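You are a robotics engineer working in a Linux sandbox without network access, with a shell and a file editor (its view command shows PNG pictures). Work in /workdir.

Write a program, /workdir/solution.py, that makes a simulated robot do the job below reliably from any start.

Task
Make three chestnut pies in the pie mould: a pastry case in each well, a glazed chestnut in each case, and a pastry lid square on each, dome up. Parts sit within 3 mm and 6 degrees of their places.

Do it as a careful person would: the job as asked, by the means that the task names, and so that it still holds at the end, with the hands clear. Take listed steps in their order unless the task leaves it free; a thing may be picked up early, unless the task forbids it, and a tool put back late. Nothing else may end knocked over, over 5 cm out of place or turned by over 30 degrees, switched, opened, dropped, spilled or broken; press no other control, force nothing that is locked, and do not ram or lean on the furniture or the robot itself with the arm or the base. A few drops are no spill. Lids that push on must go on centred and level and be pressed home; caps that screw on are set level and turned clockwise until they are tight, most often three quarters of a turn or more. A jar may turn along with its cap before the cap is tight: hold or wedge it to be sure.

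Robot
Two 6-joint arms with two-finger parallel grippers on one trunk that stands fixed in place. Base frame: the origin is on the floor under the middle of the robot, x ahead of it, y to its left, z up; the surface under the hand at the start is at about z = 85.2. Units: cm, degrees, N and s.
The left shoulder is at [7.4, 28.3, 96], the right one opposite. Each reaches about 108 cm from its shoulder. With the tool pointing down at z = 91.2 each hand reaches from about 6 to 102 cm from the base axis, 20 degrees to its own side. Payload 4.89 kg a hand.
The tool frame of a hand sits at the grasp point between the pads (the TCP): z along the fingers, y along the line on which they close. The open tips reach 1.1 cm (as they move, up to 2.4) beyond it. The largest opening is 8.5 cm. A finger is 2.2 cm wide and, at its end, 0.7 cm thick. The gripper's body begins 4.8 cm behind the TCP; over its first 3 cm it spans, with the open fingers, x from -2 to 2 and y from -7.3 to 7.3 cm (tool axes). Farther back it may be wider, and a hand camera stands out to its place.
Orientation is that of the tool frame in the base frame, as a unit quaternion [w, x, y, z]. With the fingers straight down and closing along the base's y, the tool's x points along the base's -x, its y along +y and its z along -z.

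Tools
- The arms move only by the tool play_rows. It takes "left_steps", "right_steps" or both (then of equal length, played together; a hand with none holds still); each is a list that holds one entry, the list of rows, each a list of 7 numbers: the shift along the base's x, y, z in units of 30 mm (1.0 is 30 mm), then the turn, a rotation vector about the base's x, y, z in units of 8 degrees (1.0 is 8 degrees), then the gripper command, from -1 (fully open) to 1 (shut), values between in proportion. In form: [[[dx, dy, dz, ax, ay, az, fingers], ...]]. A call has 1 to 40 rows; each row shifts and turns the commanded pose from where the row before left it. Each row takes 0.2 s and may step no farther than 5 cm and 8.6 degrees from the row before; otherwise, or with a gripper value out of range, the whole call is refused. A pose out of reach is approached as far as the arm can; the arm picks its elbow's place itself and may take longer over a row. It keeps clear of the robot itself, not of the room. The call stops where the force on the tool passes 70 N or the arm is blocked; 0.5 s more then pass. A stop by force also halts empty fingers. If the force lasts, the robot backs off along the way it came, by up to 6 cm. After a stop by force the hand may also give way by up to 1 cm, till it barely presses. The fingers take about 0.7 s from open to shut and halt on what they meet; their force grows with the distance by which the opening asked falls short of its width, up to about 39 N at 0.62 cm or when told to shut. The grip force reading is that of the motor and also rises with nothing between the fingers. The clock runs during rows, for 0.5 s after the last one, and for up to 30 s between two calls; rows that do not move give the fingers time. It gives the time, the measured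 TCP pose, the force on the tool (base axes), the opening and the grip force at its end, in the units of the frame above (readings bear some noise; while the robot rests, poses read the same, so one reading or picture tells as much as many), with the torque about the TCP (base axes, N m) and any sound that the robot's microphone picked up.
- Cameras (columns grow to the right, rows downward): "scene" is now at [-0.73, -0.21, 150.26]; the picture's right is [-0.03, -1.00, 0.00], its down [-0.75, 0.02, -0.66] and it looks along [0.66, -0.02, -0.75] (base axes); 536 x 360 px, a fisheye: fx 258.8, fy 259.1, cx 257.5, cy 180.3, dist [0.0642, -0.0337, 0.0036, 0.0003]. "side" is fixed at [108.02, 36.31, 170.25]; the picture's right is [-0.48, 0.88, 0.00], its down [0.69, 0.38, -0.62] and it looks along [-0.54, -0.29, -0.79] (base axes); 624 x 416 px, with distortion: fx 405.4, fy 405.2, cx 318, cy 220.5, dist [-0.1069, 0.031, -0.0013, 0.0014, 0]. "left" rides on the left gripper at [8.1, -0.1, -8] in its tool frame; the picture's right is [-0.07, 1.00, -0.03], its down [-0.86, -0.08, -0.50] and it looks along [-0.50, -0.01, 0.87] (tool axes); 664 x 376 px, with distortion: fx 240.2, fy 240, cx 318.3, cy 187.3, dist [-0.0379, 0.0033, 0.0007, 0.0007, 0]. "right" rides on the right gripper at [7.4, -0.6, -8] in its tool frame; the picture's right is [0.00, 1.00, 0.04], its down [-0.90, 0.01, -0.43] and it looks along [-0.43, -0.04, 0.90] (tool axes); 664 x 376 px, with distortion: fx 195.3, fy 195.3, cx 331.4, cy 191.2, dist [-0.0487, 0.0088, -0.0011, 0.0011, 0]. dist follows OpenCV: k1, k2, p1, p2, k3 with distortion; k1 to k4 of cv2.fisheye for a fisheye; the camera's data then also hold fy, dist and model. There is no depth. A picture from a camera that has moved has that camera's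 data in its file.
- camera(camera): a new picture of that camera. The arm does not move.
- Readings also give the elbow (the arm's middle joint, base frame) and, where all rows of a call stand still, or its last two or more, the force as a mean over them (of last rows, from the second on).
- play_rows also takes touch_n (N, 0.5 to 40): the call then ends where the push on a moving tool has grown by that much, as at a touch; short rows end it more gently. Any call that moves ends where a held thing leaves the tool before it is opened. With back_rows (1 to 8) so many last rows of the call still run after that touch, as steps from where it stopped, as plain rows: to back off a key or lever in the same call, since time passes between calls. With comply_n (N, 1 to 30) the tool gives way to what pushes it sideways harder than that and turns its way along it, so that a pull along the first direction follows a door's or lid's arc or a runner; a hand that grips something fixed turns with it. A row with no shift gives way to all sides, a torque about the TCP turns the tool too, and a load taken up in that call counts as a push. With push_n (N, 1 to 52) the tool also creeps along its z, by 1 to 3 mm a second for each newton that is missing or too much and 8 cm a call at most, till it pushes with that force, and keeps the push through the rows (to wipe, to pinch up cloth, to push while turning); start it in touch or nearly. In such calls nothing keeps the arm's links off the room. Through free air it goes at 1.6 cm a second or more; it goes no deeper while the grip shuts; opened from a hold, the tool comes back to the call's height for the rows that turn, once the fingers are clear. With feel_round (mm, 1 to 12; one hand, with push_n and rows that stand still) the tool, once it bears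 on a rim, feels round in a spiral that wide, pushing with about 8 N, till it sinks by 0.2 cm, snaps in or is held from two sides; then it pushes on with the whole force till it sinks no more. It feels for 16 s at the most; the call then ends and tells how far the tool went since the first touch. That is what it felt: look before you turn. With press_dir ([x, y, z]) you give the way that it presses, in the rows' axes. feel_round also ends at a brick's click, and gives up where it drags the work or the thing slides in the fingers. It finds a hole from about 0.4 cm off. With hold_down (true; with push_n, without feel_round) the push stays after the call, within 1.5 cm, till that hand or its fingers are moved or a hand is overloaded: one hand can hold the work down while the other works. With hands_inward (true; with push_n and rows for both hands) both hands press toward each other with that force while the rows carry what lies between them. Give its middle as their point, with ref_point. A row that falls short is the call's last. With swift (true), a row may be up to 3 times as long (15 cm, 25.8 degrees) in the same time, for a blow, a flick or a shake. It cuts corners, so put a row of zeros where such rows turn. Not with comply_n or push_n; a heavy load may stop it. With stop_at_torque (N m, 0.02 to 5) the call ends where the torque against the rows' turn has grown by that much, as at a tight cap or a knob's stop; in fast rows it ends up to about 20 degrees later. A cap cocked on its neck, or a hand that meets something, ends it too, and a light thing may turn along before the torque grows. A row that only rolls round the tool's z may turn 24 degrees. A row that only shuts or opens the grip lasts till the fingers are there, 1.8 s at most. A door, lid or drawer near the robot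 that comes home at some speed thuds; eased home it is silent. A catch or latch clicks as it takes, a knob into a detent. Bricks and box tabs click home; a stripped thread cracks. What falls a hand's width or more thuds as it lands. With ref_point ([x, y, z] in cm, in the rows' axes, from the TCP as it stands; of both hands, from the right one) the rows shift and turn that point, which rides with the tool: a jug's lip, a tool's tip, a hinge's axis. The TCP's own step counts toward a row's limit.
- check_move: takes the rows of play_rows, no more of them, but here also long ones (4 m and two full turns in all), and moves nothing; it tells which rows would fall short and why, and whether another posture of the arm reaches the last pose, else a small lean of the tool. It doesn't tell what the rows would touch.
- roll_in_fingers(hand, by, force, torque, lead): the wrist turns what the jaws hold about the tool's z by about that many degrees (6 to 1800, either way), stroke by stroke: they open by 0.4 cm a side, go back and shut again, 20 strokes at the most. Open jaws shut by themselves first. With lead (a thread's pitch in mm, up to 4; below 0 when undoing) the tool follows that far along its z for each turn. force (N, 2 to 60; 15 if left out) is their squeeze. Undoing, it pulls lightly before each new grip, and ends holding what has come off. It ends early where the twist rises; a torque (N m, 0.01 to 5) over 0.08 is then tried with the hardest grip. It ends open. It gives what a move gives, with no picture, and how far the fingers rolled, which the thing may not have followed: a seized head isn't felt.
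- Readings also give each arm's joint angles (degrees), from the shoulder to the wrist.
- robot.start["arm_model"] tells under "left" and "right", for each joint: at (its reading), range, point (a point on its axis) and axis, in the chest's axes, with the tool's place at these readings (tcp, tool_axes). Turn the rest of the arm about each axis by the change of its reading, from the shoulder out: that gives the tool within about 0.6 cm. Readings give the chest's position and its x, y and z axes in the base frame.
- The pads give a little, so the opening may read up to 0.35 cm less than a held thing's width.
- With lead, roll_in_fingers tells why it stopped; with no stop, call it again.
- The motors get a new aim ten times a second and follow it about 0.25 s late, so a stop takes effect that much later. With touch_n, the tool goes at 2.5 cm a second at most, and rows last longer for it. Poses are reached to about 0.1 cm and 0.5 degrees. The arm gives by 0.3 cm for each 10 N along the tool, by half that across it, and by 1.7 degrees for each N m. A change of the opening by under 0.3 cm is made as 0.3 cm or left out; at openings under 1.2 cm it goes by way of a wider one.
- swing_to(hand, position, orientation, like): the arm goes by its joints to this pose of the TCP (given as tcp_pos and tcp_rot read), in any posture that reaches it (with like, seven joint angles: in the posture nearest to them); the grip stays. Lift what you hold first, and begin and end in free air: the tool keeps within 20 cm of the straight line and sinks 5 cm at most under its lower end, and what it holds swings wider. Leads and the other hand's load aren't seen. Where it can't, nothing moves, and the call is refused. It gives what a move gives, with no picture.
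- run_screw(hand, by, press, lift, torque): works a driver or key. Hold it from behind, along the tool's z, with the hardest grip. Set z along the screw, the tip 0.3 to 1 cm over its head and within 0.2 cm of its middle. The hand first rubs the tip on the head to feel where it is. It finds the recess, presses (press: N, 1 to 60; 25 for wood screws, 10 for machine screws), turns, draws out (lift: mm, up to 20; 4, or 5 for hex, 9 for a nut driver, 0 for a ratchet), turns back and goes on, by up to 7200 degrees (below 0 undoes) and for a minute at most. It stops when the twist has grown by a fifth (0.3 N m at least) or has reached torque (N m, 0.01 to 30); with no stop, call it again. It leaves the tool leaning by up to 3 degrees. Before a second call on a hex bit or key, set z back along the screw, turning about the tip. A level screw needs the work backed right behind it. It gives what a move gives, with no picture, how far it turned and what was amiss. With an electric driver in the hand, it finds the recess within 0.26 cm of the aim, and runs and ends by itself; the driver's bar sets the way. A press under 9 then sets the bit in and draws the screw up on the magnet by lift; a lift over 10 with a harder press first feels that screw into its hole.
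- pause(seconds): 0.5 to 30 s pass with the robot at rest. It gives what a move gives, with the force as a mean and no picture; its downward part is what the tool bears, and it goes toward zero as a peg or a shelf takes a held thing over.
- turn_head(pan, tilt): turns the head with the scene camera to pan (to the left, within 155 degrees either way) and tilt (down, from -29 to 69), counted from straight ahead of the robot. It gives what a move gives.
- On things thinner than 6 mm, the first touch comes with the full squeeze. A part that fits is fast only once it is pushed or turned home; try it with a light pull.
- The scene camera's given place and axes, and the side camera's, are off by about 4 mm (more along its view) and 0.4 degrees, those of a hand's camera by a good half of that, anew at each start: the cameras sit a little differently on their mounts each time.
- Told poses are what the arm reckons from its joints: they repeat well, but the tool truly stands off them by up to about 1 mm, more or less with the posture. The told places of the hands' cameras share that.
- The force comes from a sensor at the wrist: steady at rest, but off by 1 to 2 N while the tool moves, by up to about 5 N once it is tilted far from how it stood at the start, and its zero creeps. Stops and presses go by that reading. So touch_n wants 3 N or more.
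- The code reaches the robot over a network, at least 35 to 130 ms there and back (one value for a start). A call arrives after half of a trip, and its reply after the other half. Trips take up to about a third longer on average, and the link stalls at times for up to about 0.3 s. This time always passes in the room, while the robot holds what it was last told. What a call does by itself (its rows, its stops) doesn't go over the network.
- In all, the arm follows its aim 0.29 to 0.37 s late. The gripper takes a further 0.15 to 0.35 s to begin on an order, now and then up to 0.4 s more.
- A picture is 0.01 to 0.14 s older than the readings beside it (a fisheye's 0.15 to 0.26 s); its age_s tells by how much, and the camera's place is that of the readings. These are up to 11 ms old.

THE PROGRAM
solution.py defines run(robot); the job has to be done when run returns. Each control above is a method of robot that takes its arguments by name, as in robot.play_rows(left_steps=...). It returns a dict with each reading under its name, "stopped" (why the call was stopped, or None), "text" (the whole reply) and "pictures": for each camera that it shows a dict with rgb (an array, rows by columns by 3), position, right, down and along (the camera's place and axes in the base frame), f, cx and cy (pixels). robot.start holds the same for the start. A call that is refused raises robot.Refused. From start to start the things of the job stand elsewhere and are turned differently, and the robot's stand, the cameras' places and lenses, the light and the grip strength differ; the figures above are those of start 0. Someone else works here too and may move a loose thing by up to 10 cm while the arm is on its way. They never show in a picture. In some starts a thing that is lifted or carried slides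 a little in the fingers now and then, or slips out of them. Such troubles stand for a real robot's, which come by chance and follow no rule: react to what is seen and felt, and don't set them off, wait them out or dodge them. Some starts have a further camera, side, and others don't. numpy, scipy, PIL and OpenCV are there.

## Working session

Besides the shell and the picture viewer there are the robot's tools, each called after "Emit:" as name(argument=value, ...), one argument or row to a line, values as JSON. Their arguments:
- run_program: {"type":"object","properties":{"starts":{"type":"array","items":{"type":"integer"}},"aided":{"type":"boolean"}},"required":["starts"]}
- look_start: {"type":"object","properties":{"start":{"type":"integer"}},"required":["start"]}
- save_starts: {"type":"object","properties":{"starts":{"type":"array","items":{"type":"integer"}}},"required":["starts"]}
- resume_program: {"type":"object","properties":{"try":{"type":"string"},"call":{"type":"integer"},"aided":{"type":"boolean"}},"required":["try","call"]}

Start 0 reads:
clock: 0.0
left_tcp_pos: [50.59, 33.12, 118.47]
left_tcp_rot: [0.001, 0.001, 1.0, 0.001]
left_ft_force: [0.0, 0.0, 0.0]
left_wrist_torque: [0.0, 0.0, 0.0]
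left_finger_gap: 8.51
left_finger_force: 0.1
left_joint angles: [-5.8, -7.5, 0.0, 90.9, 83.6, 90.1, -5.9]
left_elbow: [0.61, 40.71, 138.11]
right_tcp_pos: [56.58, -25.07, 119.19]
right_tcp_rot: [0.001, -0.001, 1.0, 0.0]
right_ft_force: [0.0, 0.0, 0.0]
right_wrist_torque: [0.0, 0.0, 0.0]
right_finger_gap: 8.51
right_finger_force: 0.2
right_joint angles: [3.9, 3.6, 0.0, 79.1, 82.8, 90.0, 3.9]
right_elbow: [8.69, -41.1, 138.39]
chest position: [0.02, -0.01, 96.01]
chest axes: [[1.0, 0.0003, 0.0], [-0.0003, 1.0, 0.0], [0.0, 0.0, 1.0]]
head pan, tilt: [-1.6, 48.9]
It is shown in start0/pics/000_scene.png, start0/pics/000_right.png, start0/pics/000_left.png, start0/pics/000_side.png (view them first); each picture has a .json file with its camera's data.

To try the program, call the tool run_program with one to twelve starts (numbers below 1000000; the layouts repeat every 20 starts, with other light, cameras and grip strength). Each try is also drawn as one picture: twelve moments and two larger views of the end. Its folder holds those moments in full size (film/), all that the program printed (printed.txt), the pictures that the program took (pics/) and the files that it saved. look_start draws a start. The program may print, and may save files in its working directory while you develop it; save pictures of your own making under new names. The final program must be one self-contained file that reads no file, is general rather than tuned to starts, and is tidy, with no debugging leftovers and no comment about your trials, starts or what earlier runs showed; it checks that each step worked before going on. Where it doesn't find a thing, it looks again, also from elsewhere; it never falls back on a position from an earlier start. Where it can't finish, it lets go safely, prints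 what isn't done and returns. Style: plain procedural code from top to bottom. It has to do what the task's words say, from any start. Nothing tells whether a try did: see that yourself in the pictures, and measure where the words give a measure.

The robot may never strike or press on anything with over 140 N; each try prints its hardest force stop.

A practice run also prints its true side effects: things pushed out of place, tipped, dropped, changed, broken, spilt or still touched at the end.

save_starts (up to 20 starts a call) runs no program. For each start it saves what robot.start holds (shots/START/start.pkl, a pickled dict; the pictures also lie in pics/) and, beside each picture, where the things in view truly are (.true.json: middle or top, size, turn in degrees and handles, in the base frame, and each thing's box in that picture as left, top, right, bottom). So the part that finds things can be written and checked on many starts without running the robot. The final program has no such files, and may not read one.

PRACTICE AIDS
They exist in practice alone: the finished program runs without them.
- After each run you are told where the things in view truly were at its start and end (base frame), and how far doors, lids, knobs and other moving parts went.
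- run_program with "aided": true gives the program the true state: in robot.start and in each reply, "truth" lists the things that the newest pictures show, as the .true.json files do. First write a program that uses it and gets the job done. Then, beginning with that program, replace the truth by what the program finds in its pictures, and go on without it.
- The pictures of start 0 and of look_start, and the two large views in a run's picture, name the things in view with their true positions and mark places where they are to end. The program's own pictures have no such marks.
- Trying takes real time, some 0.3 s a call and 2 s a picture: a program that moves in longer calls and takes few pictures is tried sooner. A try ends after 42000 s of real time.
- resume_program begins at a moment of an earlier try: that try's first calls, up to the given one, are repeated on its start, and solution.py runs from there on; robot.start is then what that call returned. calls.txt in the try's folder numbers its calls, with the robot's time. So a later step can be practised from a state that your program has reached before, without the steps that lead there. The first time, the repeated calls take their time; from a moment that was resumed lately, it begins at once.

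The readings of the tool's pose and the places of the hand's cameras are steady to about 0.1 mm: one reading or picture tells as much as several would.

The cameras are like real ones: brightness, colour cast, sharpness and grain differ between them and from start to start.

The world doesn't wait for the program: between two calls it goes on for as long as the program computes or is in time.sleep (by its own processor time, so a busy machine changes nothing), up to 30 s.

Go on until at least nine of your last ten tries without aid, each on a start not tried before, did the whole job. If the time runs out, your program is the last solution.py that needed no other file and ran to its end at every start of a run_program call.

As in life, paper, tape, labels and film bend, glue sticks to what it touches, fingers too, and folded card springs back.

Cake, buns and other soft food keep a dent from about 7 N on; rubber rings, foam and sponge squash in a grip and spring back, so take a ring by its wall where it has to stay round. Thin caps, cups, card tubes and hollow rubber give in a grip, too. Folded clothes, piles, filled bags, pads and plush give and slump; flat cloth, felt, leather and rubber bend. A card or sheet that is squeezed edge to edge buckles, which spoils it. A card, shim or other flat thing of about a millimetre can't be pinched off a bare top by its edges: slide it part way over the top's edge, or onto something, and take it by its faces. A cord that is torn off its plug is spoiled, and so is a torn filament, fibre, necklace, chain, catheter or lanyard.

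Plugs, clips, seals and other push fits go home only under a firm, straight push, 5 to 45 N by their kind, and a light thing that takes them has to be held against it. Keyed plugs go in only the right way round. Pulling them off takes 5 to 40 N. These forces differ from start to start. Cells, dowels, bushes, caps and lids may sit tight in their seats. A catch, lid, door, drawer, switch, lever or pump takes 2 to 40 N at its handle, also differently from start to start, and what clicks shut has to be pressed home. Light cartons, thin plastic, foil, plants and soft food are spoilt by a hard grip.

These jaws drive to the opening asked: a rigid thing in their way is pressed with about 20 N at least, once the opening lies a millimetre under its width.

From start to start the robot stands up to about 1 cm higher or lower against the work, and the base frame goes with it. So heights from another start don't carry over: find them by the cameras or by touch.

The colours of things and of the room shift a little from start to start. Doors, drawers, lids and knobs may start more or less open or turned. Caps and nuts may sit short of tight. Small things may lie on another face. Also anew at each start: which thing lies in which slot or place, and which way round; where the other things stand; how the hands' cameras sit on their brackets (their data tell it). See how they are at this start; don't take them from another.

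```bash
cd /workdir; ls -laR . | head -50; for f in start0/pics/*.json; do echo $f; cat $f; echo; done; python3 -c "import cv2, scipy, numpy; print(cv2.__version__, scipy.__version__, numpy.__version__)"; nproc; free -g
```

```text
.:
total 16
drwxr-xr-x  4 agent agent 4096 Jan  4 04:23 .
drwxr-xr-x 22 root  root  4096 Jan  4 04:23 ..
drwxr-xr-x  2 agent agent 4096 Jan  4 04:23 pics
drwxr-xr-x  3 agent agent 4096 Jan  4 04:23 start0

./pics:
total 8
drwxr-xr-x 2 agent agent 4096 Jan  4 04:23 .
drwxr-xr-x 4 agent agent 4096 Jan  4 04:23 ..

./start0:
total 12
drwxr-xr-x 3 agent agent 4096 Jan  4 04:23 .
drwxr-xr-x 4 agent agent 4096 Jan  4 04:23 ..
drwxr-xr-x 2 agent agent 4096 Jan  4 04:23 pics

./start0/pics:
total 1448
drwxr-xr-x 2 agent agent   4096 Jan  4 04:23 .
drwxr-xr-x 3 agent agent   4096 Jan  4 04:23 ..
-rw-r--r-- 1 agent agent    274 Jan  1  1970 000_left.json
-rw-r--r-- 1 agent agent 399933 Jan  1  1970 000_left.png
-rw-r--r-- 1 agent agent    276 Jan  1  1970 000_right.json
-rw-r--r-- 1 agent agent 349311 Jan  1  1970 000_right.png
-rw-r--r-- 1 agent agent    271 Jan  1  1970 000_scene.json
-rw-r--r-- 1 agent agent 284399 Jan  1  1970 000_scene.png
-rw-r--r-- 1 agent agent    274 Jan  1  1970 000_side.json
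-rw-r--r-- 1 agent agent 415035 Jan  1  1970 000_side.png
start0/pics/000_left.json
{"position": [42.5, 32.99, 126.38], "right": [0.0764, 0.9965, 0.0339], "down": [0.8639, -0.0831, 0.4968], "along": [0.4978, -0.0086, -0.8672], "f": 240.2, "cx": 318.3, "cy": 187.3, "fy": 240.0, "dist": [-0.0379, 0.0033, 0.0007, 0.0007, 0], "model": "radial", "age_s": 0.024}
start0/pics/000_right.json
{"position": [49.24, -25.73, 127.17], "right": [0.0026, 0.9993, -0.0366], "down": [0.9005, 0.0137, 0.4347], "along": [0.435, -0.0341, -0.8998], "f": 195.3, "cx": 331.4, "cy": 191.2, "fy": 195.3, "dist": [-0.0487, 0.0088, -0.0011, 0.0011, 0], "model": "radial", "age_s": 0.023}
start0/pics/000_scene.json
{"position": [-0.73, -0.21, 150.26], "right": [-0.027, -0.9996, 0.0], "down": [-0.7534, 0.0204, -0.6572], "along": [0.657, -0.0178, -0.7537], "f": 258.8, "cx": 257.5, "cy": 180.3, "fy": 259.1, "dist": [0.0642, -0.0337, 0.0036, 0.0003], "model": "fisheye", "age_s": 0.208}
start0/pics/000_side.json
{"position": [108.02, 36.31, 170.25], "right": [-0.4768, 0.879, 0.0], "down": [0.6924, 0.3755, -0.6161], "along": [-0.5416, -0.2937, -0.7877], "f": 405.4, "cx": 318.0, "cy": 220.5, "fy": 405.2, "dist": [-0.1069, 0.031, -0.0013, 0.0014, 0], "model": "radial", "age_s": 0.056}
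4.12.0 1.16.1 2.3.5
2
               total        used        free      shared  buff/cache   available
Mem:               3           0           3           0           0           3
Swap:              0           0           0
```

View /workdir/start0/pics/000_scene.png

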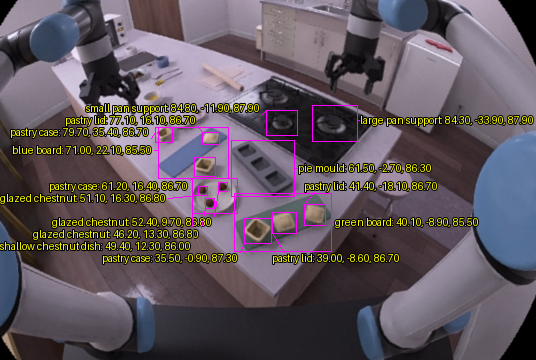

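View /workdir/start0/pics/000_right.png

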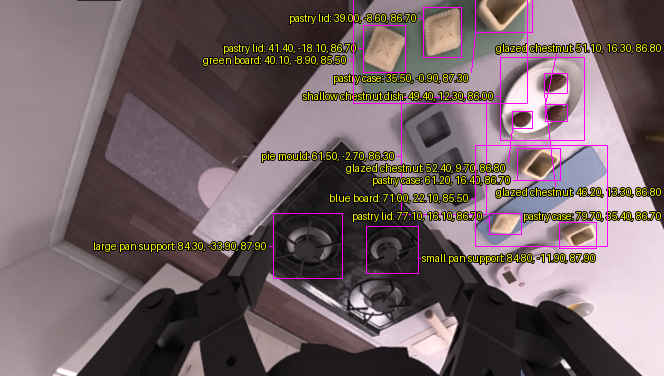

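View /workdir/start0/pics/000_left.png

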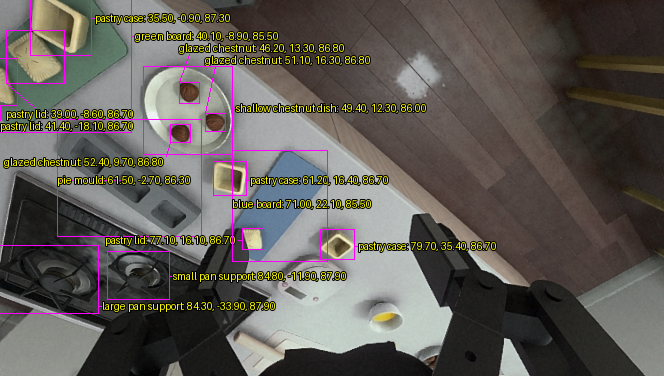

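View /workdir/start0/pics/000_side.png

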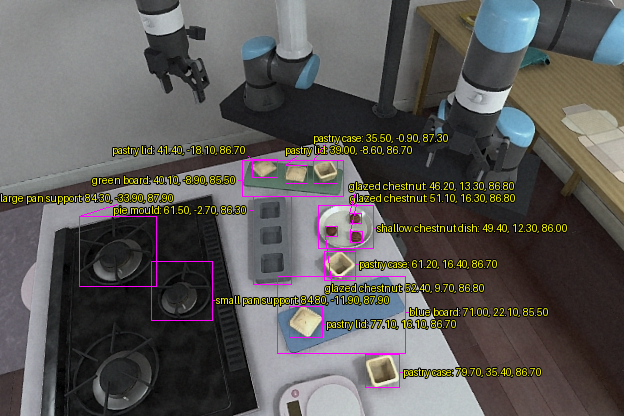

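Emit:
save_starts(
  starts=[0,1,2,3,4,5,6,7,8,9,10,11,12,13,14,15,16,17,18,19],
)

```text
shots/0: start.pkl, pics/000_scene.true.json, pics/000_right.true.json, pics/000_left.true.json, pics/000_side.true.json
shots/1: start.pkl, pics/000_scene.true.json, pics/000_right.true.json, pics/000_left.true.json, pics/000_side.true.json
shots/2: start.pkl, pics/000_scene.true.json, pics/000_right.true.json, pics/000_left.true.json, pics/000_side.true.json
shots/3: start.pkl, pics/000_scene.true.json, pics/000_right.true.json, pics/000_left.true.json, pics/000_side.true.json
shots/4: start.pkl, pics/000_scene.true.json, pics/000_right.true.json, pics/000_left.true.json, pics/000_side.true.json
shots/5: start.pkl, pics/000_scene.true.json, pics/000_right.true.json, pics/000_left.true.json, pics/000_side.true.json
shots/6: start.pkl, pics/000_scene.true.json, pics/000_right.true.json, pics/000_left.true.json, pics/000_side.true.json
shots/7: start.pkl, pics/000_scene.true.json, pics/000_right.true.json, pics/000_left.true.json, pics/000_side.true.json
shots/8: start.pkl, pics/000_scene.true.json, pics/000_right.true.json, pics/000_left.true.json, pics/000_side.true.json
shots/9: start.pkl, pics/000_scene.true.json, pics/000_right.true.json, pics/000_left.true.json, pics/000_side.true.json
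shots/10: start.pkl, pics/000_scene.true.json, pics/000_right.true.json, pics/000_left.true.json, pics/000_side.true.json
shots/11: start.pkl, pics/000_scene.true.json, pics/000_right.true.json, pics/000_left.true.json, pics/000_side.true.json
shots/12: start.pkl, pics/000_scene.true.json, pics/000_right.true.json, pics/000_left.true.json, pics/000_side.true.json
shots/13: start.pkl, pics/000_scene.true.json, pics/000_right.true.json, pics/000_left.true.json, pics/000_side.true.json
shots/14: start.pkl, pics/000_scene.true.json, pics/000_right.true.json, pics/000_left.true.json, pics/000_side.true.json
shots/15: start.pkl, pics/000_scene.true.json, pics/000_right.true.json, pics/000_left.true.json, pics/000_side.true.json
shots/16: start.pkl, pics/000_scene.true.json, pics/000_right.true.json, pics/000_left.true.json, pics/000_side.true.json
shots/17: start.pkl, pics/000_scene.true.json, pics/000_right.true.json, pics/000_left.true.json, pics/000_side.true.json
shots/18: start.pkl, pics/000_scene.true.json, pics/000_right.true.json, pics/000_left.true.json, pics/000_side.true.json
shots/19: start.pkl, pics/000_scene.true.json, pics/000_right.true.json, pics/000_left.true.json, pics/000_side.true.json
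```

```bash
cd /workdir; ls -R shots/0; cat shots/0/pics/000_scene.true.json; echo; python3 -c "
import pickle
s=pickle.load(open('shots/0/start.pkl','rb'))
for k,v in s.items():
    if k=='pictures':
        for c,p in v.items(): print(c,{a:(b if a!='rgb' else b.shape) for a,b in p.items()})
    else: print(k,repr(v))
"
```

```text
shots/0:
pics
start.pkl

shots/0/pics:
000_left.json
000_left.png
000_left.true.json
000_right.json
000_right.png
000_right.true.json
000_scene.json
000_scene.png
000_scene.true.json
000_side.json
000_side.png
000_side.true.json
{"time_s": 0.0, "things": [{"name": "pie mould", "centre": [61.5, -2.7, 86.3], "size": [25.0, 8.6, 2.2], "yaw": 35.0, "tilt": 0, "foot_top_z": [85.2, 87.4], "box": [231, 140, 294, 196]}, {"name": "pastry case", "centre": [79.7, 35.4, 86.7], "size": [5.6, 5.6, 2.9], "yaw": -47.0, "tilt": 0, "foot_top_z": [85.2, 88.1], "box": [155, 127, 172, 142]}, {"name": "glazed chestnut", "centre": [52.4, 9.7, 86.8], "size": [3.0, 2.9, 2.1], "yaw": 168.0, "tilt": 0, "foot_top_z": [85.7, 87.8], "box": [218, 182, 227, 191]}, {"name": "pastry lid", "centre": [77.1, 16.1, 86.7], "size": [5.6, 5.6, 1.8], "yaw": 85.0, "tilt": 0, "foot_top_z": [85.8, 87.6], "box": [202, 132, 219, 144]}, {"name": "pastry case", "centre": [61.2, 16.4, 86.7], "size": [5.6, 5.6, 2.9], "yaw": 159.0, "tilt": 0, "foot_top_z": [85.2, 88.1], "box": [194, 157, 215, 176]}, {"name": "glazed chestnut", "centre": [51.1, 16.3, 86.8], "size": [3.0, 2.9, 2.1], "yaw": 10.0, "tilt": 0, "foot_top_z": [85.7, 87.8], "box": [198, 186, 207, 195]}, {"name": "pastry lid", "centre": [39.0, -8.6, 86.7], "size": [5.6, 5.6, 1.8], "yaw": 106.0, "tilt": 0, "foot_top_z": [85.8, 87.6], "box": [272, 212, 296, 233]}, {"name": "pastry case", "centre": [35.5, -0.9, 87.3], "size": [5.6, 5.6,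 2.9], "yaw": 52.0, "tilt": 0, "foot_top_z": [85.8, 88.7], "box": [244, 218, 271, 243]}, {"name": "glazed chestnut", "centre": [46.2, 13.3, 86.8], "size": [3.0, 2.9, 2.1], "yaw": -117.0, "tilt": 0, "foot_top_z": [85.7, 87.8], "box": [205, 198, 214, 208]}, {"name": "pastry lid", "centre": [41.4, -18.1, 86.7], "size": [5.6, 5.6, 1.8], "yaw": 159.0, "tilt": 0, "foot_top_z": [85.8, 87.6], "box": [304, 204, 325, 225]}, {"name": "shallow chestnut dish", "centre": [49.4, 12.3, 86.0], "size": [14.0, 13.6, 1.7], "yaw": 28.0, "tilt": 0, "foot_top_z": [85.2, 86.9], "box": [192, 178, 237, 213]}, {"name": "blue board", "centre": [71.0, 22.1, 85.5], "size": [10.0, 28.0, 0.6], "yaw": 50.0, "tilt": 0, "foot_top_z": [85.2, 85.8], "box": [158, 127, 228, 178]}, {"name": "green board", "centre": [40.1, -8.9, 85.5], "size": [10.0, 28.0, 0.6], "yaw": 21.0, "tilt": 0, "foot_top_z": [85.2, 85.8], "box": [234, 193, 331, 251]}, {"name": "large pan support", "centre": [84.3, -33.9, 87.9], "size": [17.9, 19.6, 3.9], "yaw": 18.0, "tilt": 0, "foot_top_z": [85.9, 89.8], "box": [312, 105, 357, 141]}, {"name": "small pan support", "centre": [84.8, -11.9, 87.9], "size": [12.3, 12.3, 3.9], "yaw": 75.0, "tilt": 0, "foot_top_z": [85.9, 89.9], "box": [266, 110, 297, 135]}]}
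stopped None
text 'clock: 0.0\nleft_tcp_pos: [50.59, 33.12, 118.47]\nleft_tcp_rot: [0.001, 0.001, 1.0, 0.001]\nleft_ft_force: [0.0, 0.0, 0.0]\nleft_wrist_torque: [0.0, 0.0, 0.0]\nleft_finger_gap: 8.51\nleft_finger_force: 0.1\nleft_joint angles: [-5.8, -7.5, 0.0, 90.9, 83.6, 90.1, -5.9]\nleft_elbow: [0.61, 40.71, 138.11]\nright_tcp_pos: [56.58, -25.07, 119.19]\nright_tcp_rot: [0.001, -0.001, 1.0, 0.0]\nright_ft_force: [0.0, 0.0, 0.0]\nright_wrist_torque: [0.0, 0.0, 0.0]\nright_finger_gap: 8.51\nright_finger_force: 0.2\nright_joint angles: [3.9, 3.6, 0.0, 79.1, 82.8, 90.0, 3.9]\nright_elbow: [8.69, -41.1, 138.39]\nchest position: [0.02, -0.01, 96.01]\nchest axes: [[1.0, 0.0003, 0.0], [-0.0003, 1.0, 0.0], [0.0, 0.0, 1.0]]\nhead pan, tilt: [-1.6, 48.9]'
clock 0.0
left_tcp_pos [50.59, 33.12, 118.47]
left_tcp_rot [0.001, 0.001, 1.0, 0.001]
left_ft_force [0.0, 0.0, 0.0]
left_wrist_torque [0.0, 0.0, 0.0]
left_finger_gap 8.51
left_finger_force 0.1
left_joint angles [-5.8, -7.5, 0.0, 90.9, 83.6, 90.1, -5.9]
left_elbow [0.61, 40.71, 138.11]
right_tcp_pos [56.58, -25.07, 119.19]
right_tcp_rot [0.001, -0.001, 1.0, 0.0]
right_ft_force [0.0, 0.0, 0.0]
right_wrist_torque [0.0, 0.0, 0.0]
right_finger_gap 8.51
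right_finger_force 0.2
right_joint angles [3.9, 3.6, 0.0, 79.1, 82.8, 90.0, 3.9]
right_elbow [8.69, -41.1, 138.39]
chest position [0.02, -0.01, 96.01]
chest axes [[1.0, 0.0003, 0.0], [-0.0003, 1.0, 0.0], [0.0, 0.0, 1.0]]
head pan, tilt [-1.6, 48.9]
scene {'position': array([ -0.73,  -0.21, 150.26]), 'right': array([-0.027 , -0.9996,  0.    ]), 'down': array([-0.7534,  0.0204, -0.6572]), 'along': array([ 0.657 , -0.0178, -0.7537]), 'f': 258.8, 'cx': 257.5, 'cy': 180.3, 'fy': 259.1, 'dist': array([ 0.0642, -0.0337,  0.0036,  0.0003]), 'model': 'fisheye', 'age_s': 0.208, 'rgb': (360, 536, 3)}
right {'position': array([ 49.24, -25.73, 127.17]), 'right': array([ 0.0026,  0.9993, -0.0366]), 'down': array([0.9005, 0.0137, 0.4347]), 'along': array([ 0.435 , -0.0341, -0.8998]), 'f': 195.3, 'cx': 331.4, 'cy': 191.2, 'fy': 195.3, 'dist': array([-0.0487,  0.0088, -0.0011,  0.0011,  0.    ]), 'model': 'radial', 'age_s': 0.023, 'rgb': (376, 664, 3)}
left {'position': array([ 42.5 ,  32.99, 126.38]), 'right': array([0.0764, 0.9965, 0.0339]), 'down': array([ 0.8639, -0.0831,  0.4968]), 'along': array([ 0.4978, -0.0086, -0.8672]), 'f': 240.2, 'cx': 318.3, 'cy': 187.3, 'fy': 240.0, 'dist': array([-0.0379,  0.0033,  0.0007,  0.0007,  0.    ]), 'model': 'radial', 'age_s': 0.024, 'rgb': (376, 664, 3)}
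side {'position': array([108.02,  36.31, 170.25]), 'right': array([-0.4768,  0.879 ,  0.    ]), 'down': array([ 0.6924,  0.3755, -0.6161]), 'along': array([-0.5416, -0.2937, -0.7877]), 'f': 405.4, 'cx': 318.0, 'cy': 220.5, 'fy': 405.2, 'dist': array([-0.1069,  0.031 , -0.0013,  0.0014,  0.    ]), 'model': 'radial', 'age_s': 0.056, 'rgb': (416, 624, 3)}
arm_model {'left': {'at': [-5.8, -7.49, 0.0, 90.9, 83.56, 90.1, -5.87], 'range': [[-170.0, 170.0], [-95.0, 112.0], [0.0, 0.0], [2.0, 164.0], [-66.0, 273.0], [-170.0, 170.0], [-175.0, 175.0]], 'point': [[6.0, 42.0, 0.0], [7.39, 28.27, 0.0], [7.39, 28.27, 0.0], [0.56, 40.74, 42.14], [39.3, 44.68, 46.64], [40.59, 32.04, 46.64], [50.56, 33.07, 36.66]], 'axis': [[0.0, 0.0, -1.0], [-0.101, 0.9949, 0.0], [0.0, 0.0, 0.0], [-0.101, 0.9949, 0.0], [0.101, -0.9949, 0.0], [0.9949, 0.101, 0.0026], [-0.0024, -0.002, 1.0]], 'slides': [False, False, False, False, False, False, False], 'tcp': [50.59, 33.1, 22.46], 'tool_axes': [[-1.0, 0.0013, -0.0024], [0.0013, 1.0, 0.002], [0.0024, 0.002, -1.0]]}, 'right': {'at': [3.94, 3.65, 0.0, 79.09, 82.8, 89.99, 3.89], 'range': [[-170.0, 170.0], [-95.0, 112.0], [0.0, 0.0], [2.0, 164.0], [-66.0, 273.0], [-170.0, 170.0], [-175.0, 175.0]], 'point': [[6.0, -42.0, 0.0], [5.05, -28.23, 0.0], [5.05, -28.23, 0.0], [8.65, -41.12, 42.41], [47.44, -38.45, 47.37], [46.57, -25.78, 47.37], [56.56, -25.09, 37.38]], 'axis': [[0.0, 0.0, 1.0], [-0.0687, 0.9976, 0.0], [0.0, 0.0, 0.0], [-0.0687, 0.9976, 0.0], [0.0687, -0.9976, 0.0], [-0.9976, -0.0687, -0.001], [0.001, 0.0002, -1.0]], 'slides': [False, False, False, False, False, False, False], 'tcp': [56.57, -25.08, 23.17], 'tool_axes': [[-1.0, -0.0009, -0.001], [-0.0009, 1.0, 0.0002], [0.001, 0.0002, -1.0]]}}
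```

```bash
cd /workdir; cat > /tmp/summ.py <<'E'
import pickle, json, glob, numpy as np
for i in range(20):
    s=pickle.load(open(f'shots/{i}/start.pkl','rb'))
    T={}
    for f in glob.glob(f'shots/{i}/pics/*.true.json'):
        for t in json.load(open(f))['things']:
            T[(t['name'],tuple(t['centre']))]=t
    print('==',i,'L',s['left_tcp_pos'],s['left_tcp_rot'],'R',s['right_tcp_pos'],s['right_tcp_rot'],s['head pan, tilt'], {c:(p['rgb'].shape[:2],p['f']) for c,p in s['pictures'].items()})
    for k in sorted(T):
        t=T[k]; print('   ',t['name'],t['centre'],t['size'],t['yaw'],t['tilt'],t['foot_top_z'])
E
python3 /tmp/summ.py > /tmp/summ.txt; head -c 28000 /tmp/summ.txt
```

```text
== 0 L [50.59, 33.12, 118.47] [0.001, 0.001, 1.0, 0.001] R [56.58, -25.07, 119.19] [0.001, -0.001, 1.0, 0.0] [-1.6, 48.9] {'scene': ((360, 536), 258.8), 'right': ((376, 664), 195.3), 'left': ((376, 664), 240.2), 'side': ((416, 624), 405.4)}
    blue board [71.0, 22.1, 85.5] [10.0, 28.0, 0.6] 50.0 0 [85.2, 85.8]
    glazed chestnut [46.2, 13.3, 86.8] [3.0, 2.9, 2.1] -117.0 0 [85.7, 87.8]
    glazed chestnut [51.1, 16.3, 86.8] [3.0, 2.9, 2.1] 10.0 0 [85.7, 87.8]
    glazed chestnut [52.4, 9.7, 86.8] [3.0, 2.9, 2.1] 168.0 0 [85.7, 87.8]
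    green board [40.1, -8.9, 85.5] [10.0, 28.0, 0.6] 21.0 0 [85.2, 85.8]
    large pan support [84.3, -33.9, 87.9] [17.9, 19.6, 3.9] 18.0 0 [85.9, 89.8]
    pastry case [35.5, -0.9, 87.3] [5.6, 5.6, 2.9] 52.0 0 [85.8, 88.7]
    pastry case [61.2, 16.4, 86.7] [5.6, 5.6, 2.9] 159.0 0 [85.2, 88.1]
    pastry case [79.7, 35.4, 86.7] [5.6, 5.6, 2.9] -47.0 0 [85.2, 88.1]
    pastry lid [39.0, -8.6, 86.7] [5.6, 5.6, 1.8] 106.0 0 [85.8, 87.6]
    pastry lid [41.4, -18.1, 86.7] [5.6, 5.6, 1.8] 159.0 0 [85.8, 87.6]
    pastry lid [77.1, 16.1, 86.7] [5.6, 5.6, 1.8] 85.0 0 [85.8, 87.6]
    pie mould [61.5, -2.7, 86.3] [25.0, 8.6, 2.2] 35.0 0 [85.2, 87.4]
    shallow chestnut dish [49.4, 12.3, 86.0] [14.0, 13.6, 1.7] 28.0 0 [85.2, 86.9]
    small pan support [84.8, -11.9, 87.9] [12.3, 12.3, 3.9] 75.0 0 [85.9, 89.9]
== 1 L [56.65, 22.55, 118.16] [0.0, 0.0, 1.0, 0.0] R [62.18, -32.98, 114.95] [0.0, 0.001, 1.0, 0.0] [-0.2, 41.2] {'scene': ((360, 536), 251.0), 'right': ((376, 664), 212.5), 'left': ((376, 664), 194.1), 'side': ((416, 624), 536.9)}
    blue board [51.2, -18.2, 85.7] [10.0, 28.0, 0.6] 19.0 0 [85.4, 86.0]
    glazed chestnut [56.2, 2.2, 87.0] [3.0, 2.9, 2.1] -124.0 0 [85.9, 88.0]
    glazed chestnut [58.9, 7.8, 87.0] [3.0, 2.9, 2.1] 48.0 0 [85.9, 88.0]
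    glazed chestnut [62.4, 5.6, 87.0] [3.0, 2.9, 2.1] 79.0 0 [85.9, 88.0]
    green board [82.1, 16.7, 85.7] [10.0, 28.0, 0.6] 39.0 0 [85.4, 86.0]
    large pan support [91.4, -41.1, 88.1] [17.9, 19.6, 3.9] 9.0 0 [86.1, 90.0]
    pastry case [74.4, 30.5, 87.3] [5.6, 5.6, 2.9] 53.0 9 [85.3, 89.2]
    pastry case [81.9, 14.2, 87.5] [5.6, 5.6, 2.9] 87.0 0 [86.0, 88.9]
    pastry case [87.0, 22.7, 87.2] [5.6, 5.6, 2.9] -105.0 7 [85.3, 89.1]
    pastry lid [54.8, -25.5, 86.9] [5.6, 5.6, 1.8] 149.0 0 [86.0, 87.8]
    pastry lid [75.8, 21.8, 86.9] [5.6, 5.6, 1.8] 26.0 0 [86.0, 87.8]
    pastry lid [88.8, 10.9, 86.9] [5.6, 5.6, 1.8] -24.0 0 [86.0, 87.8]
    pie mould [71.3, -10.0, 86.5] [25.0, 8.6, 2.2] -132.0 0 [85.4, 87.6]
    shallow chestnut dish [58.4, 5.2, 86.3] [14.0, 13.6, 1.7] 62.0 0 [85.4, 87.1]
    small pan support [92.1, -21.0, 88.1] [12.3, 12.3, 3.9] 41.0 0 [86.1, 90.0]
== 2 L [55.87, 33.33, 109.23] [0.0, 0.0, 1.0, 0.0] R [52.34, -20.1, 111.79] [0.0, 0.0, 1.0, 0.0] [14.6, 55.9] {'scene': ((360, 536), 244.3), 'right': ((376, 664), 207.4), 'left': ((376, 664), 220.1), 'side': ((416, 624), 521.1)}
    blue board [67.6, 29.2, 84.9] [10.0, 28.0, 0.6] 53.0 0 [84.6, 85.2]
    glazed chestnut [45.6, 11.0, 86.2] [3.0, 2.9, 2.1] 178.0 0 [85.1, 87.2]
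    glazed chestnut [46.4, 16.2, 86.2] [3.0, 2.9, 2.1] 154.0 0 [85.1, 87.2]
    glazed chestnut [50.0, 11.3, 86.2] [3.0, 2.9, 2.1] 84.0 0 [85.1, 87.2]
    green board [43.6, -12.9, 84.9] [10.0, 28.0, 0.6] 51.0 0 [84.6, 85.2]
    kitchen scale [87.4, 39.2, 85.8] [13.9, 15.9, 2.3] 76.0 0 [84.6, 86.9]
    pastry case [36.4, -9.5, 86.7] [5.6, 5.6, 2.9] 30.0 0 [85.2, 88.1]
    pastry case [57.3, 31.5, 86.7] [5.6, 5.6, 2.9] 43.0 0 [85.2, 88.1]
    pastry case [68.2, 30.4, 86.7] [5.6, 5.6, 2.9] 71.0 0 [85.2, 88.1]
    pastry lid [44.5, -12.2, 86.1] [5.6, 5.6, 1.8] 173.0 0 [85.2, 87.0]
    pastry lid [51.8, -20.4, 86.1] [5.6, 5.6, 1.8] -89.0 0 [85.2, 87.0]
    pastry lid [73.4, 21.5, 86.1] [5.6, 5.6, 1.8] 73.0 0 [85.2, 87.0]
    pie mould [59.7, -1.5, 85.7] [25.0, 8.6, 2.2] -113.0 0 [84.6, 86.8]Traceback (most recent call last):
  File "/tmp/summ.py", line 10, in <module>
    t=T[k]; print('   ',t['name'],t['centre'],t['size'],t['yaw'],t['tilt'],t['foot_top_z'])
                                              ~^^^^^^^^
KeyError: 'size'
```

```bash
cd /workdir; cat > /tmp/summ.py <<'E'
import pickle, json, glob, numpy as np
for i in range(20):
    s=pickle.load(open(f'shots/{i}/start.pkl','rb'))
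    T={}
    for f in glob.glob(f'shots/{i}/pics/*.true.json'):
        for t in json.load(open(f))['things']:
            if 'size' not in t: continue
            T[(t['name'],tuple(t['centre']))]=t
    print('==',i,'L',s['left_tcp_pos'],'R',s['right_tcp_pos'],s['head pan, tilt'], {c:p['f'] for c,p in s['pictures'].items()})
    for n in ['pie mould','pastry case','pastry lid','glazed chestnut','shallow chestnut dish']:
        print('  ',n[-6:],'; '.join(f"{t['centre'][0]},{t['centre'][1]},{t['foot_top_z'][0]} y{t['yaw']:.0f}"+(f" T{t['tilt']}" if t['tilt'] else '') for k,t in T.items() if k[0]==n), set(tuple(t['size']) for k,t in T.items() if k[0]==n))
    print('   others',set(k[0] for k in T)-{'pie mould','pastry case','pastry lid','glazed chestnut','shallow chestnut dish','blue board','green board'})
E
python3 /tmp/summ.py; grep -h -o '{"name": "[a-z ]*", "[a-bd-z][^}]*}' shots/*/pics/*.true.json | head -5
```

```text
== 0 L [50.59, 33.12, 118.47] R [56.58, -25.07, 119.19] [-1.6, 48.9] {'scene': 258.8, 'right': 195.3, 'left': 240.2, 'side': 405.4}
    mould 61.5,-2.7,85.2 y35 {(25.0, 8.6, 2.2)}
   y case 79.7,35.4,85.2 y-47; 61.2,16.4,85.2 y159; 35.5,-0.9,85.8 y52 {(5.6, 5.6, 2.9)}
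   ry lid 77.1,16.1,85.8 y85; 39.0,-8.6,85.8 y106; 41.4,-18.1,85.8 y159 {(5.6, 5.6, 1.8)}
   estnut 52.4,9.7,85.7 y168; 51.1,16.3,85.7 y10; 46.2,13.3,85.7 y-117 {(3.0, 2.9, 2.1)}
   t dish 49.4,12.3,85.2 y28 {(14.0, 13.6, 1.7)}
   others {'small pan support', 'large pan support'}
== 1 L [56.65, 22.55, 118.16] R [62.18, -32.98, 114.95] [-0.2, 41.2] {'scene': 251.0, 'right': 212.5, 'left': 194.1, 'side': 536.9}
    mould 71.3,-10.0,85.4 y-132 {(25.0, 8.6, 2.2)}
   y case 74.4,30.5,85.3 y53 T9; 87.0,22.7,85.3 y-105 T7; 81.9,14.2,86.0 y87 {(5.6, 5.6, 2.9)}
   ry lid 75.8,21.8,86.0 y26; 54.8,-25.5,86.0 y149; 88.8,10.9,86.0 y-24 {(5.6, 5.6, 1.8)}
   estnut 62.4,5.6,85.9 y79; 58.9,7.8,85.9 y48; 56.2,2.2,85.9 y-124 {(3.0, 2.9, 2.1)}
   t dish 58.4,5.2,85.4 y62 {(14.0, 13.6, 1.7)}
   others {'small pan support', 'large pan support'}
== 2 L [55.87, 33.33, 109.23] R [52.34, -20.1, 111.79] [14.6, 55.9] {'scene': 244.3, 'right': 207.4, 'left': 220.1, 'side': 521.1}
    mould 59.7,-1.5,84.6 y-113 {(25.0, 8.6, 2.2)}
   y case 57.3,31.5,85.2 y43; 68.2,30.4,85.2 y71; 36.4,-9.5,85.2 y30 {(5.6, 5.6, 2.9)}
   ry lid 73.4,21.5,85.2 y73; 44.5,-12.2,85.2 y173; 51.8,-20.4,85.2 y-89 {(5.6, 5.6, 1.8)}
   estnut 50.0,11.3,85.1 y84; 46.4,16.2,85.1 y154; 45.6,11.0,85.1 y178 {(3.0, 2.9, 2.1)}
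   t dish 47.6,14.9,84.6 y69 {(14.0, 13.6, 1.7)}
   others {'kitchen scale'}
== 3 L [52.88, 18.52, 114.75] R [51.21, -22.55, 118.0] [-5.7, 47.9] {'scene': 247.0, 'right': 194.3, 'left': 222.8, 'side': 402.2}
    mould 69.1,-5.7,86.0 y43 {(25.0, 8.6, 2.2)}
   y case 69.6,27.9,86.6 y55; 53.3,-21.2,86.6 y-102; 82.8,15.2,86.6 y118 {(5.6, 5.6, 2.9)}
   ry lid 46.7,-14.2,86.6 y118; 64.7,22.1,86.6 y145; 40.9,-5.6,86.6 y-42 {(5.6, 5.6, 1.8)}
   estnut 55.7,-2.2,86.5 y-118; 53.2,2.7,86.5 y172; 50.8,-1.3,86.5 y43 {(3.0, 2.9, 2.1)}
   t dish 53.8,-1.3,86.0 y49 {(14.0, 13.6, 1.7)}
   others set()
== 4 L [52.91, 18.52, 115.14] R [53.81, -15.62, 117.36] [-2.5, 52.0] {'scene': 254.1, 'right': 268.3, 'left': 235.0, 'side': 370.5}
    mould 61.2,-6.3,85.2 y50 {(25.0, 8.6, 2.2)}
   y case 61.4,27.2,85.8 y-148; 76.4,29.1,85.2 y-105; 73.3,13.3,85.8 y-143 {(5.6, 5.6, 2.9)}
   ry lid 29.7,-11.9,85.8 y-26; 37.2,-15.8,85.8 y159; 44.9,-23.5,85.8 y-40 {(5.6, 5.6, 1.8)}
   estnut 53.1,2.9,85.7 y-115; 51.0,8.0,85.7 y135; 48.4,3.2,85.7 y97 {(3.0, 2.9, 2.1)}
   t dish 50.5,3.7,85.2 y42 {(14.0, 13.6, 1.7)}
   others {'small pan support'}
== 5 L [53.89, 15.25, 115.22] R [53.06, -31.84, 119.43] [-2.2, 51.5] {'scene': 264.0, 'right': 189.4, 'left': 228.5, 'side': 487.1}
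    mould 59.0,-3.2,84.4 y78 {(25.0, 8.6, 2.2)}
   y case 44.4,9.7,84.4 y55; 47.3,21.6,85.0 y54; 58.6,-23.5,85.0 y168 {(5.6, 5.6, 2.9)}
   ry lid 42.4,-20.6,85.0 y-40; 50.8,-22.5,85.0 y-39; 56.2,21.0,85.0 y-107 {(5.6, 5.6, 1.8)}
   estnut 41.3,-2.8,84.9 y132; 39.2,1.9,84.9 y68; 37.3,-5.0,84.9 y47 {(3.0, 2.9, 2.1)}
   t dish 38.9,-2.5,84.4 y70 {(14.0, 13.6, 1.7)}
   others {'kitchen scale', 'small pan support'}
== 6 L [36.88, 47.05, 112.12] R [47.38, 2.96, 117.94] [37.5, 53.8] {'scene': 255.2, 'right': 197.9, 'left': 222.7, 'side': 542.2}
    mould 53.5,31.3,84.2 y-99 {(25.0, 8.6, 2.2)}
   y case 26.5,54.9,84.0 y121 T8; 37.9,55.5,84.8 y123; 49.2,55.5,84.8 y-102 {(5.6, 5.6, 2.9)}
   ry lid 34.0,8.6,84.8 y21; 42.8,8.3,84.8 y119; 53.8,7.4,84.8 y2 {(5.6, 5.6, 1.8)}
   estnut 35.8,34.8,84.7 y-73; 29.2,37.1,84.7 y15; 31.5,33.0,84.7 y-97 {(3.0, 2.9, 2.1)}
   t dish 32.3,36.9,84.2 y97 {(14.0, 13.6, 1.7)}
   others {'kitchen scale'}
== 7 L [53.61, 16.29, 109.16] R [50.63, -24.0, 116.56] [-6.0, 52.9] {'scene': 254.2, 'right': 216.9, 'left': 249.1, 'side': 515.9}
    mould 62.5,-5.8,85.1 y94 {(25.0, 8.6, 2.2)}
   y case 38.3,17.0,85.7 y-75; 52.1,28.1,85.1 y79; 64.3,-27.5,85.7 y-108 {(5.6, 5.6, 2.9)}
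   ry lid 47.0,-25.4,85.7 y169; 56.2,-27.3,85.7 y177; 60.9,16.4,85.7 y176 {(5.6, 5.6, 1.8)}
   estnut 52.1,-11.5,85.6 y35; 45.9,-12.4,85.6 y-109; 48.6,-16.5,85.6 y55 {(3.0, 2.9, 2.1)}
   t dish 48.1,-13.5,85.1 y108 {(14.0, 13.6, 1.7)}
   others {'kitchen scale', 'small pan support'}
== 8 L [54.89, 40.47, 114.45] R [47.13, -5.5, 112.27] [-8.1, 53.4] {'scene': 267.1, 'right': 207.4, 'left': 230.0, 'side': 442.9}
    mould 61.7,1.0,85.0 y49 {(25.0, 8.6, 2.2)}
   y case 62.8,32.8,84.8 y122 T10; 57.0,21.6,85.0 y-35; 42.5,-16.2,85.6 y-72 {(5.6, 5.6, 2.9)}
   ry lid 66.9,28.1,85.6 y-140; 74.1,23.7,85.6 y-51; 78.3,14.8,85.6 y165 {(5.6, 5.6, 1.8)}
   estnut 45.7,8.7,85.5 y89; 44.4,15.7,85.5 y-41; 41.9,11.1,85.5 y-74 {(3.0, 2.9, 2.1)}
   t dish 45.3,12.4,85.0 y35 {(14.0, 13.6, 1.7)}
   others set()
== 9 L [53.82, 15.7, 115.56] R [55.57, -25.96, 117.38] [-7.1, 47.4] {'scene': 261.1, 'right': 211.4, 'left': 230.2, 'side': 415.4}
    mould 66.4,-11.5,84.1 y46 {(25.0, 8.6, 2.2)}
   y case 64.3,13.9,84.1 y-99; 82.9,14.7,84.7 y-94; 75.4,17.8,84.7 y-105 {(5.6, 5.6, 2.9)}
   ry lid 51.9,-23.4,84.7 y117; 46.5,-15.7,84.7 y115; 88.1,8.8,84.7 y-62 {(5.6, 5.6, 1.8)}
   estnut 56.4,2.4,84.6 y-126; 54.1,7.5,84.6 y118; 51.9,1.6,84.6 y179 {(3.0, 2.9, 2.1)}
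   t dish 53.5,3.2,84.1 y51 {(14.0, 13.6, 1.7)}
   others set()
== 10 L [46.41, 9.67, 117.99] R [47.1, -30.41, 119.96] [5.6, 47.3] {'scene': 252.5, 'right': 200.6, 'left': 210.9, 'side': 493.3}
    mould 62.3,-10.8,85.3 y63 {(25.0, 8.6, 2.2)}
   y case 82.2,24.1,85.3 y-62; 58.7,9.4,85.3 y-37; 33.6,-13.3,85.9 y-112 {(5.6, 5.6, 2.9)}
   ry lid 44.2,-25.6,85.9 y-19; 37.5,-21.3,85.9 y-30; 80.8,4.9,85.9 y-115 {(5.6, 5.6, 1.8)}
   estnut 48.8,-7.0,85.8 y-53; 45.4,-2.9,85.8 y108; 42.5,-5.4,85.8 y-96 {(3.0, 2.9, 2.1)}
   t dish 46.5,-5.8,85.3 y46 {(14.0, 13.6, 1.7)}
   others set()
== 11 L [50.39, 24.55, 118.22] R [53.99, -15.09, 111.29] [9.4, 52.0] {'scene': 259.0, 'right': 212.5, 'left': 290.0, 'side': 512.4}
    mould 60.7,4.6,84.1 y-96 {(25.0, 8.6, 2.2)}
   y case 61.9,-18.4,84.7 y99; 42.5,16.3,84.1 y-180; 62.6,26.4,84.7 y-25 {(5.6, 5.6, 2.9)}
   ry lid 43.0,-17.9,84.7 y-104; 53.8,-18.6,84.7 y112; 46.1,31.1,84.7 y112 {(5.6, 5.6, 1.8)}
   estnut 42.3,4.3,84.6 y124; 37.3,5.9,84.6 y-42; 37.4,-0.5,84.6 y165 {(3.0, 2.9, 2.1)}
   t dish 39.7,3.5,84.1 y72 {(14.0, 13.6, 1.7)}
   others {'kitchen scale'}
== 12 L [39.06, 51.6, 109.85] R [47.17, 4.25, 115.67] [26.0, 53.7] {'scene': 271.8, 'right': 212.3, 'left': 219.2, 'side': 526.3}
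    mould 54.9,26.5,84.2 y85 {(25.0, 8.6, 2.2)}
   y case 41.6,38.2,84.2 y-126; 47.8,49.5,84.8 y-22; 44.9,6.0,84.8 y142 {(5.6, 5.6, 2.9)}
   ry lid 37.0,1.6,84.8 y113; 55.7,46.3,84.8 y-130; 54.0,4.1,84.8 y-168 {(5.6, 5.6, 1.8)}
   estnut 43.4,22.1,84.7 y28; 38.2,23.2,84.7 y-131; 39.8,18.6,84.7 y97 {(3.0, 2.9, 2.1)}
   t dish 40.8,21.3,84.2 y79 {(14.0, 13.6, 1.7)}
   others {'kitchen scale'}
== 13 L [62.63, 35.2, 112.36] R [57.76, -25.09, 117.77] [-5.3, 49.6] {'scene': 251.6, 'right': 233.7, 'left': 261.5, 'side': 441.3}
    mould 65.4,-7.5,85.5 y-142 {(25.0, 8.6, 2.2)}
   y case 36.0,-12.7,86.1 y42; 82.4,25.6,85.5 y111; 74.7,10.3,86.1 y130 {(5.6, 5.6, 2.9)}
   ry lid 82.8,7.6,86.1 y46; 42.9,-17.3,86.1 y134; 48.9,-23.7,86.1 y170 {(5.6, 5.6, 1.8)}
   estnut 59.0,5.2,86.0 y-149; 59.4,11.7,86.0 y140; 56.0,8.1,86.0 y-126 {(3.0, 2.9, 2.1)}
   t dish 58.7,7.7,85.5 y46 {(14.0, 13.6, 1.7)}
   others {'small pan support'}
== 14 L [53.47, 28.88, 109.41] R [52.78, -18.96, 115.19] [10.0, 51.7] {'scene': 270.1, 'right': 228.6, 'left': 210.8, 'side': 421.2}
    mould 71.7,0.6,84.1 y93 {(25.0, 8.6, 2.2)}
   y case 74.3,-20.0,84.7 y-41; 56.2,22.9,84.7 y-35; 63.0,28.8,84.7 y159 {(5.6, 5.6, 2.9)}
   ry lid 58.7,-25.6,84.7 y-105; 66.4,-24.8,84.7 y16; 46.5,23.6,84.7 y-87 {(5.6, 5.6, 1.8)}
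   estnut 60.0,4.7,84.6 y-105; 56.4,6.7,84.6 y-40; 57.6,1.4,84.6 y8 {(3.0, 2.9, 2.1)}
   t dish 57.1,4.5,84.1 y110 {(14.0, 13.6, 1.7)}
   others {'kitchen scale'}
== 15 L [59.46, 24.81, 113.64] R [50.69, -23.91, 112.5] [0.2, 45.3] {'scene': 257.8, 'right': 247.4, 'left': 297.2, 'side': 521.1}
    mould 65.6,-13.9,85.8 y46 {(25.0, 8.6, 2.2)}
   y case 55.4,15.7,85.8 y-119; 79.1,26.5,85.8 y-121; 38.7,-21.6,86.4 y33 {(5.6, 5.6, 2.9)}
   ry lid 79.5,0.1,86.4 y137; 46.7,-25.3,86.4 y-81; 52.7,-31.5,86.4 y-112 {(5.6, 5.6, 1.8)}
   estnut 50.4,-1.6,86.3 y97; 47.7,3.1,86.3 y155; 46.1,-2.7,86.3 y104 {(3.0, 2.9, 2.1)}
   t dish 48.5,1.1,85.8 y67 {(14.0, 13.6, 1.7)}
   others set()
== 16 L [47.6, 29.56, 117.96] R [46.31, -10.06, 118.3] [11.3, 48.2] {'scene': 264.0, 'right': 234.6, 'left': 216.0, 'side': 407.7}
    mould 66.9,-1.1,85.9 y-123 {(25.0, 8.6, 2.2)}
   y case 74.6,41.3,85.9 y164; 65.5,34.4,86.5 y-116; 51.6,-20.4,86.5 y54 {(5.6, 5.6, 2.9)}
   ry lid 40.0,-3.4,86.5 y-140; 44.3,-12.0,86.5 y114; 70.5,22.5,86.5 y24 {(5.6, 5.6, 1.8)}
   estnut 53.5,9.3,86.4 y-128; 46.4,15.2,86.4 y-35; 48.7,8.9,86.4 y150 {(3.0, 2.9, 2.1)}
   t dish 49.3,11.5,85.9 y78 {(14.0, 13.6, 1.7)}
   others set()
== 17 L [54.76, 12.06, 111.59] R [49.57, -35.71, 118.83] [-2.7, 45.6] {'scene': 274.7, 'right': 186.8, 'left': 230.3, 'side': 536.9}
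    mould 69.1,-10.9,84.4 y-132 {(25.0, 8.6, 2.2)}
   y case 79.3,23.1,84.4 y-53; 68.8,6.2,84.4 y-49; 85.0,1.1,85.0 y-11 {(5.6, 5.6, 2.9)}
   ry lid 43.5,-14.9,85.0 y129; 50.1,-22.2,85.0 y43; 57.9,-26.9,85.0 y-47 {(5.6, 5.6, 1.8)}
   estnut 52.8,-7.0,84.9 y95; 51.3,0.3,84.9 y114; 48.4,-6.5,84.9 y-49 {(3.0, 2.9, 2.1)}
   t dish 51.7,-3.6,84.4 y38 {(14.0, 13.6, 1.7)}
   others set()
== 18 L [37.66, 56.23, 115.29] R [38.58, 3.96, 118.35] [20.6, 50.3] {'scene': 240.8, 'right': 211.4, 'left': 212.8, 'side': 476.7}
    mould 59.6,30.1,84.1 y-101 {(25.0, 8.6, 2.2)}
   y case 54.8,53.7,84.7 y-26; 46.1,40.7,84.1 y-2; 50.4,3.9,84.7 y102 {(5.6, 5.6, 2.9)}
   ry lid 42.3,4.0,84.7 y25; 35.1,59.1,84.7 y-132; 60.8,2.4,84.7 y166 {(5.6, 5.6, 1.8)}
   estnut 43.9,18.8,84.6 y149; 43.1,25.6,84.6 y-136; 39.9,20.3,84.6 y-121 {(3.0, 2.9, 2.1)}
   t dish 41.8,22.1,84.1 y69 {(14.0, 13.6, 1.7)}
   others {'kitchen scale'}
== 19 L [45.82, 12.36, 119.4] R [54.85, -25.38, 114.97] [-4.5, 40.6] {'scene': 242.9, 'right': 204.1, 'left': 198.4, 'side': 493.6}
    mould 83.9,-8.9,85.0 y76 {(25.0, 8.6, 2.2)}
   y case 74.7,-36.3,85.6 y-159; 67.7,4.3,85.0 y-169; 66.6,-35.8,85.6 y23 {(5.6, 5.6, 2.9)}
   ry lid 71.1,12.3,85.6 y-87; 80.7,12.1,85.6 y12; 86.5,-36.6,85.6 y139 {(5.6, 5.6, 1.8)}
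   estnut 74.2,-11.1,85.5 y-116; 68.1,-8.2,85.5 y-170; 67.1,-13.0,85.5 y-176 {(3.0, 2.9, 2.1)}
   t dish 69.5,-10.7,85.0 y75 {(14.0, 13.6, 1.7)}
   others set()
```

```bash
cd /workdir; mkdir -p v; python3 -c "
import cv2, numpy as np
for cam,name in (('scene','a'),('side','b')):
  for part in range(2):
    ims=[]
    for i in range(part*9,part*9+9):
        im=cv2.imread(f'shots/{i}/pics/000_{cam}.png'); im=cv2.resize(im,(600,400)); cv2.putText(im,str(i),(10,30),0,1,(0,255,255),2); ims.append(im)
    cv2.imwrite(f'v/{name}{part}.png',np.vstack([np.hstack(ims[r*3:r*3+3]) for r in range(3)]))
im=cv2.imread('shots/0/pics/000_left.png'); cv2.imwrite('v/l0.png',cv2.resize(im[:280,:400],None,fx=3.5,fy=3.5,interpolation=cv2.INTER_CUBIC))
"
```

```text
(no output)
```

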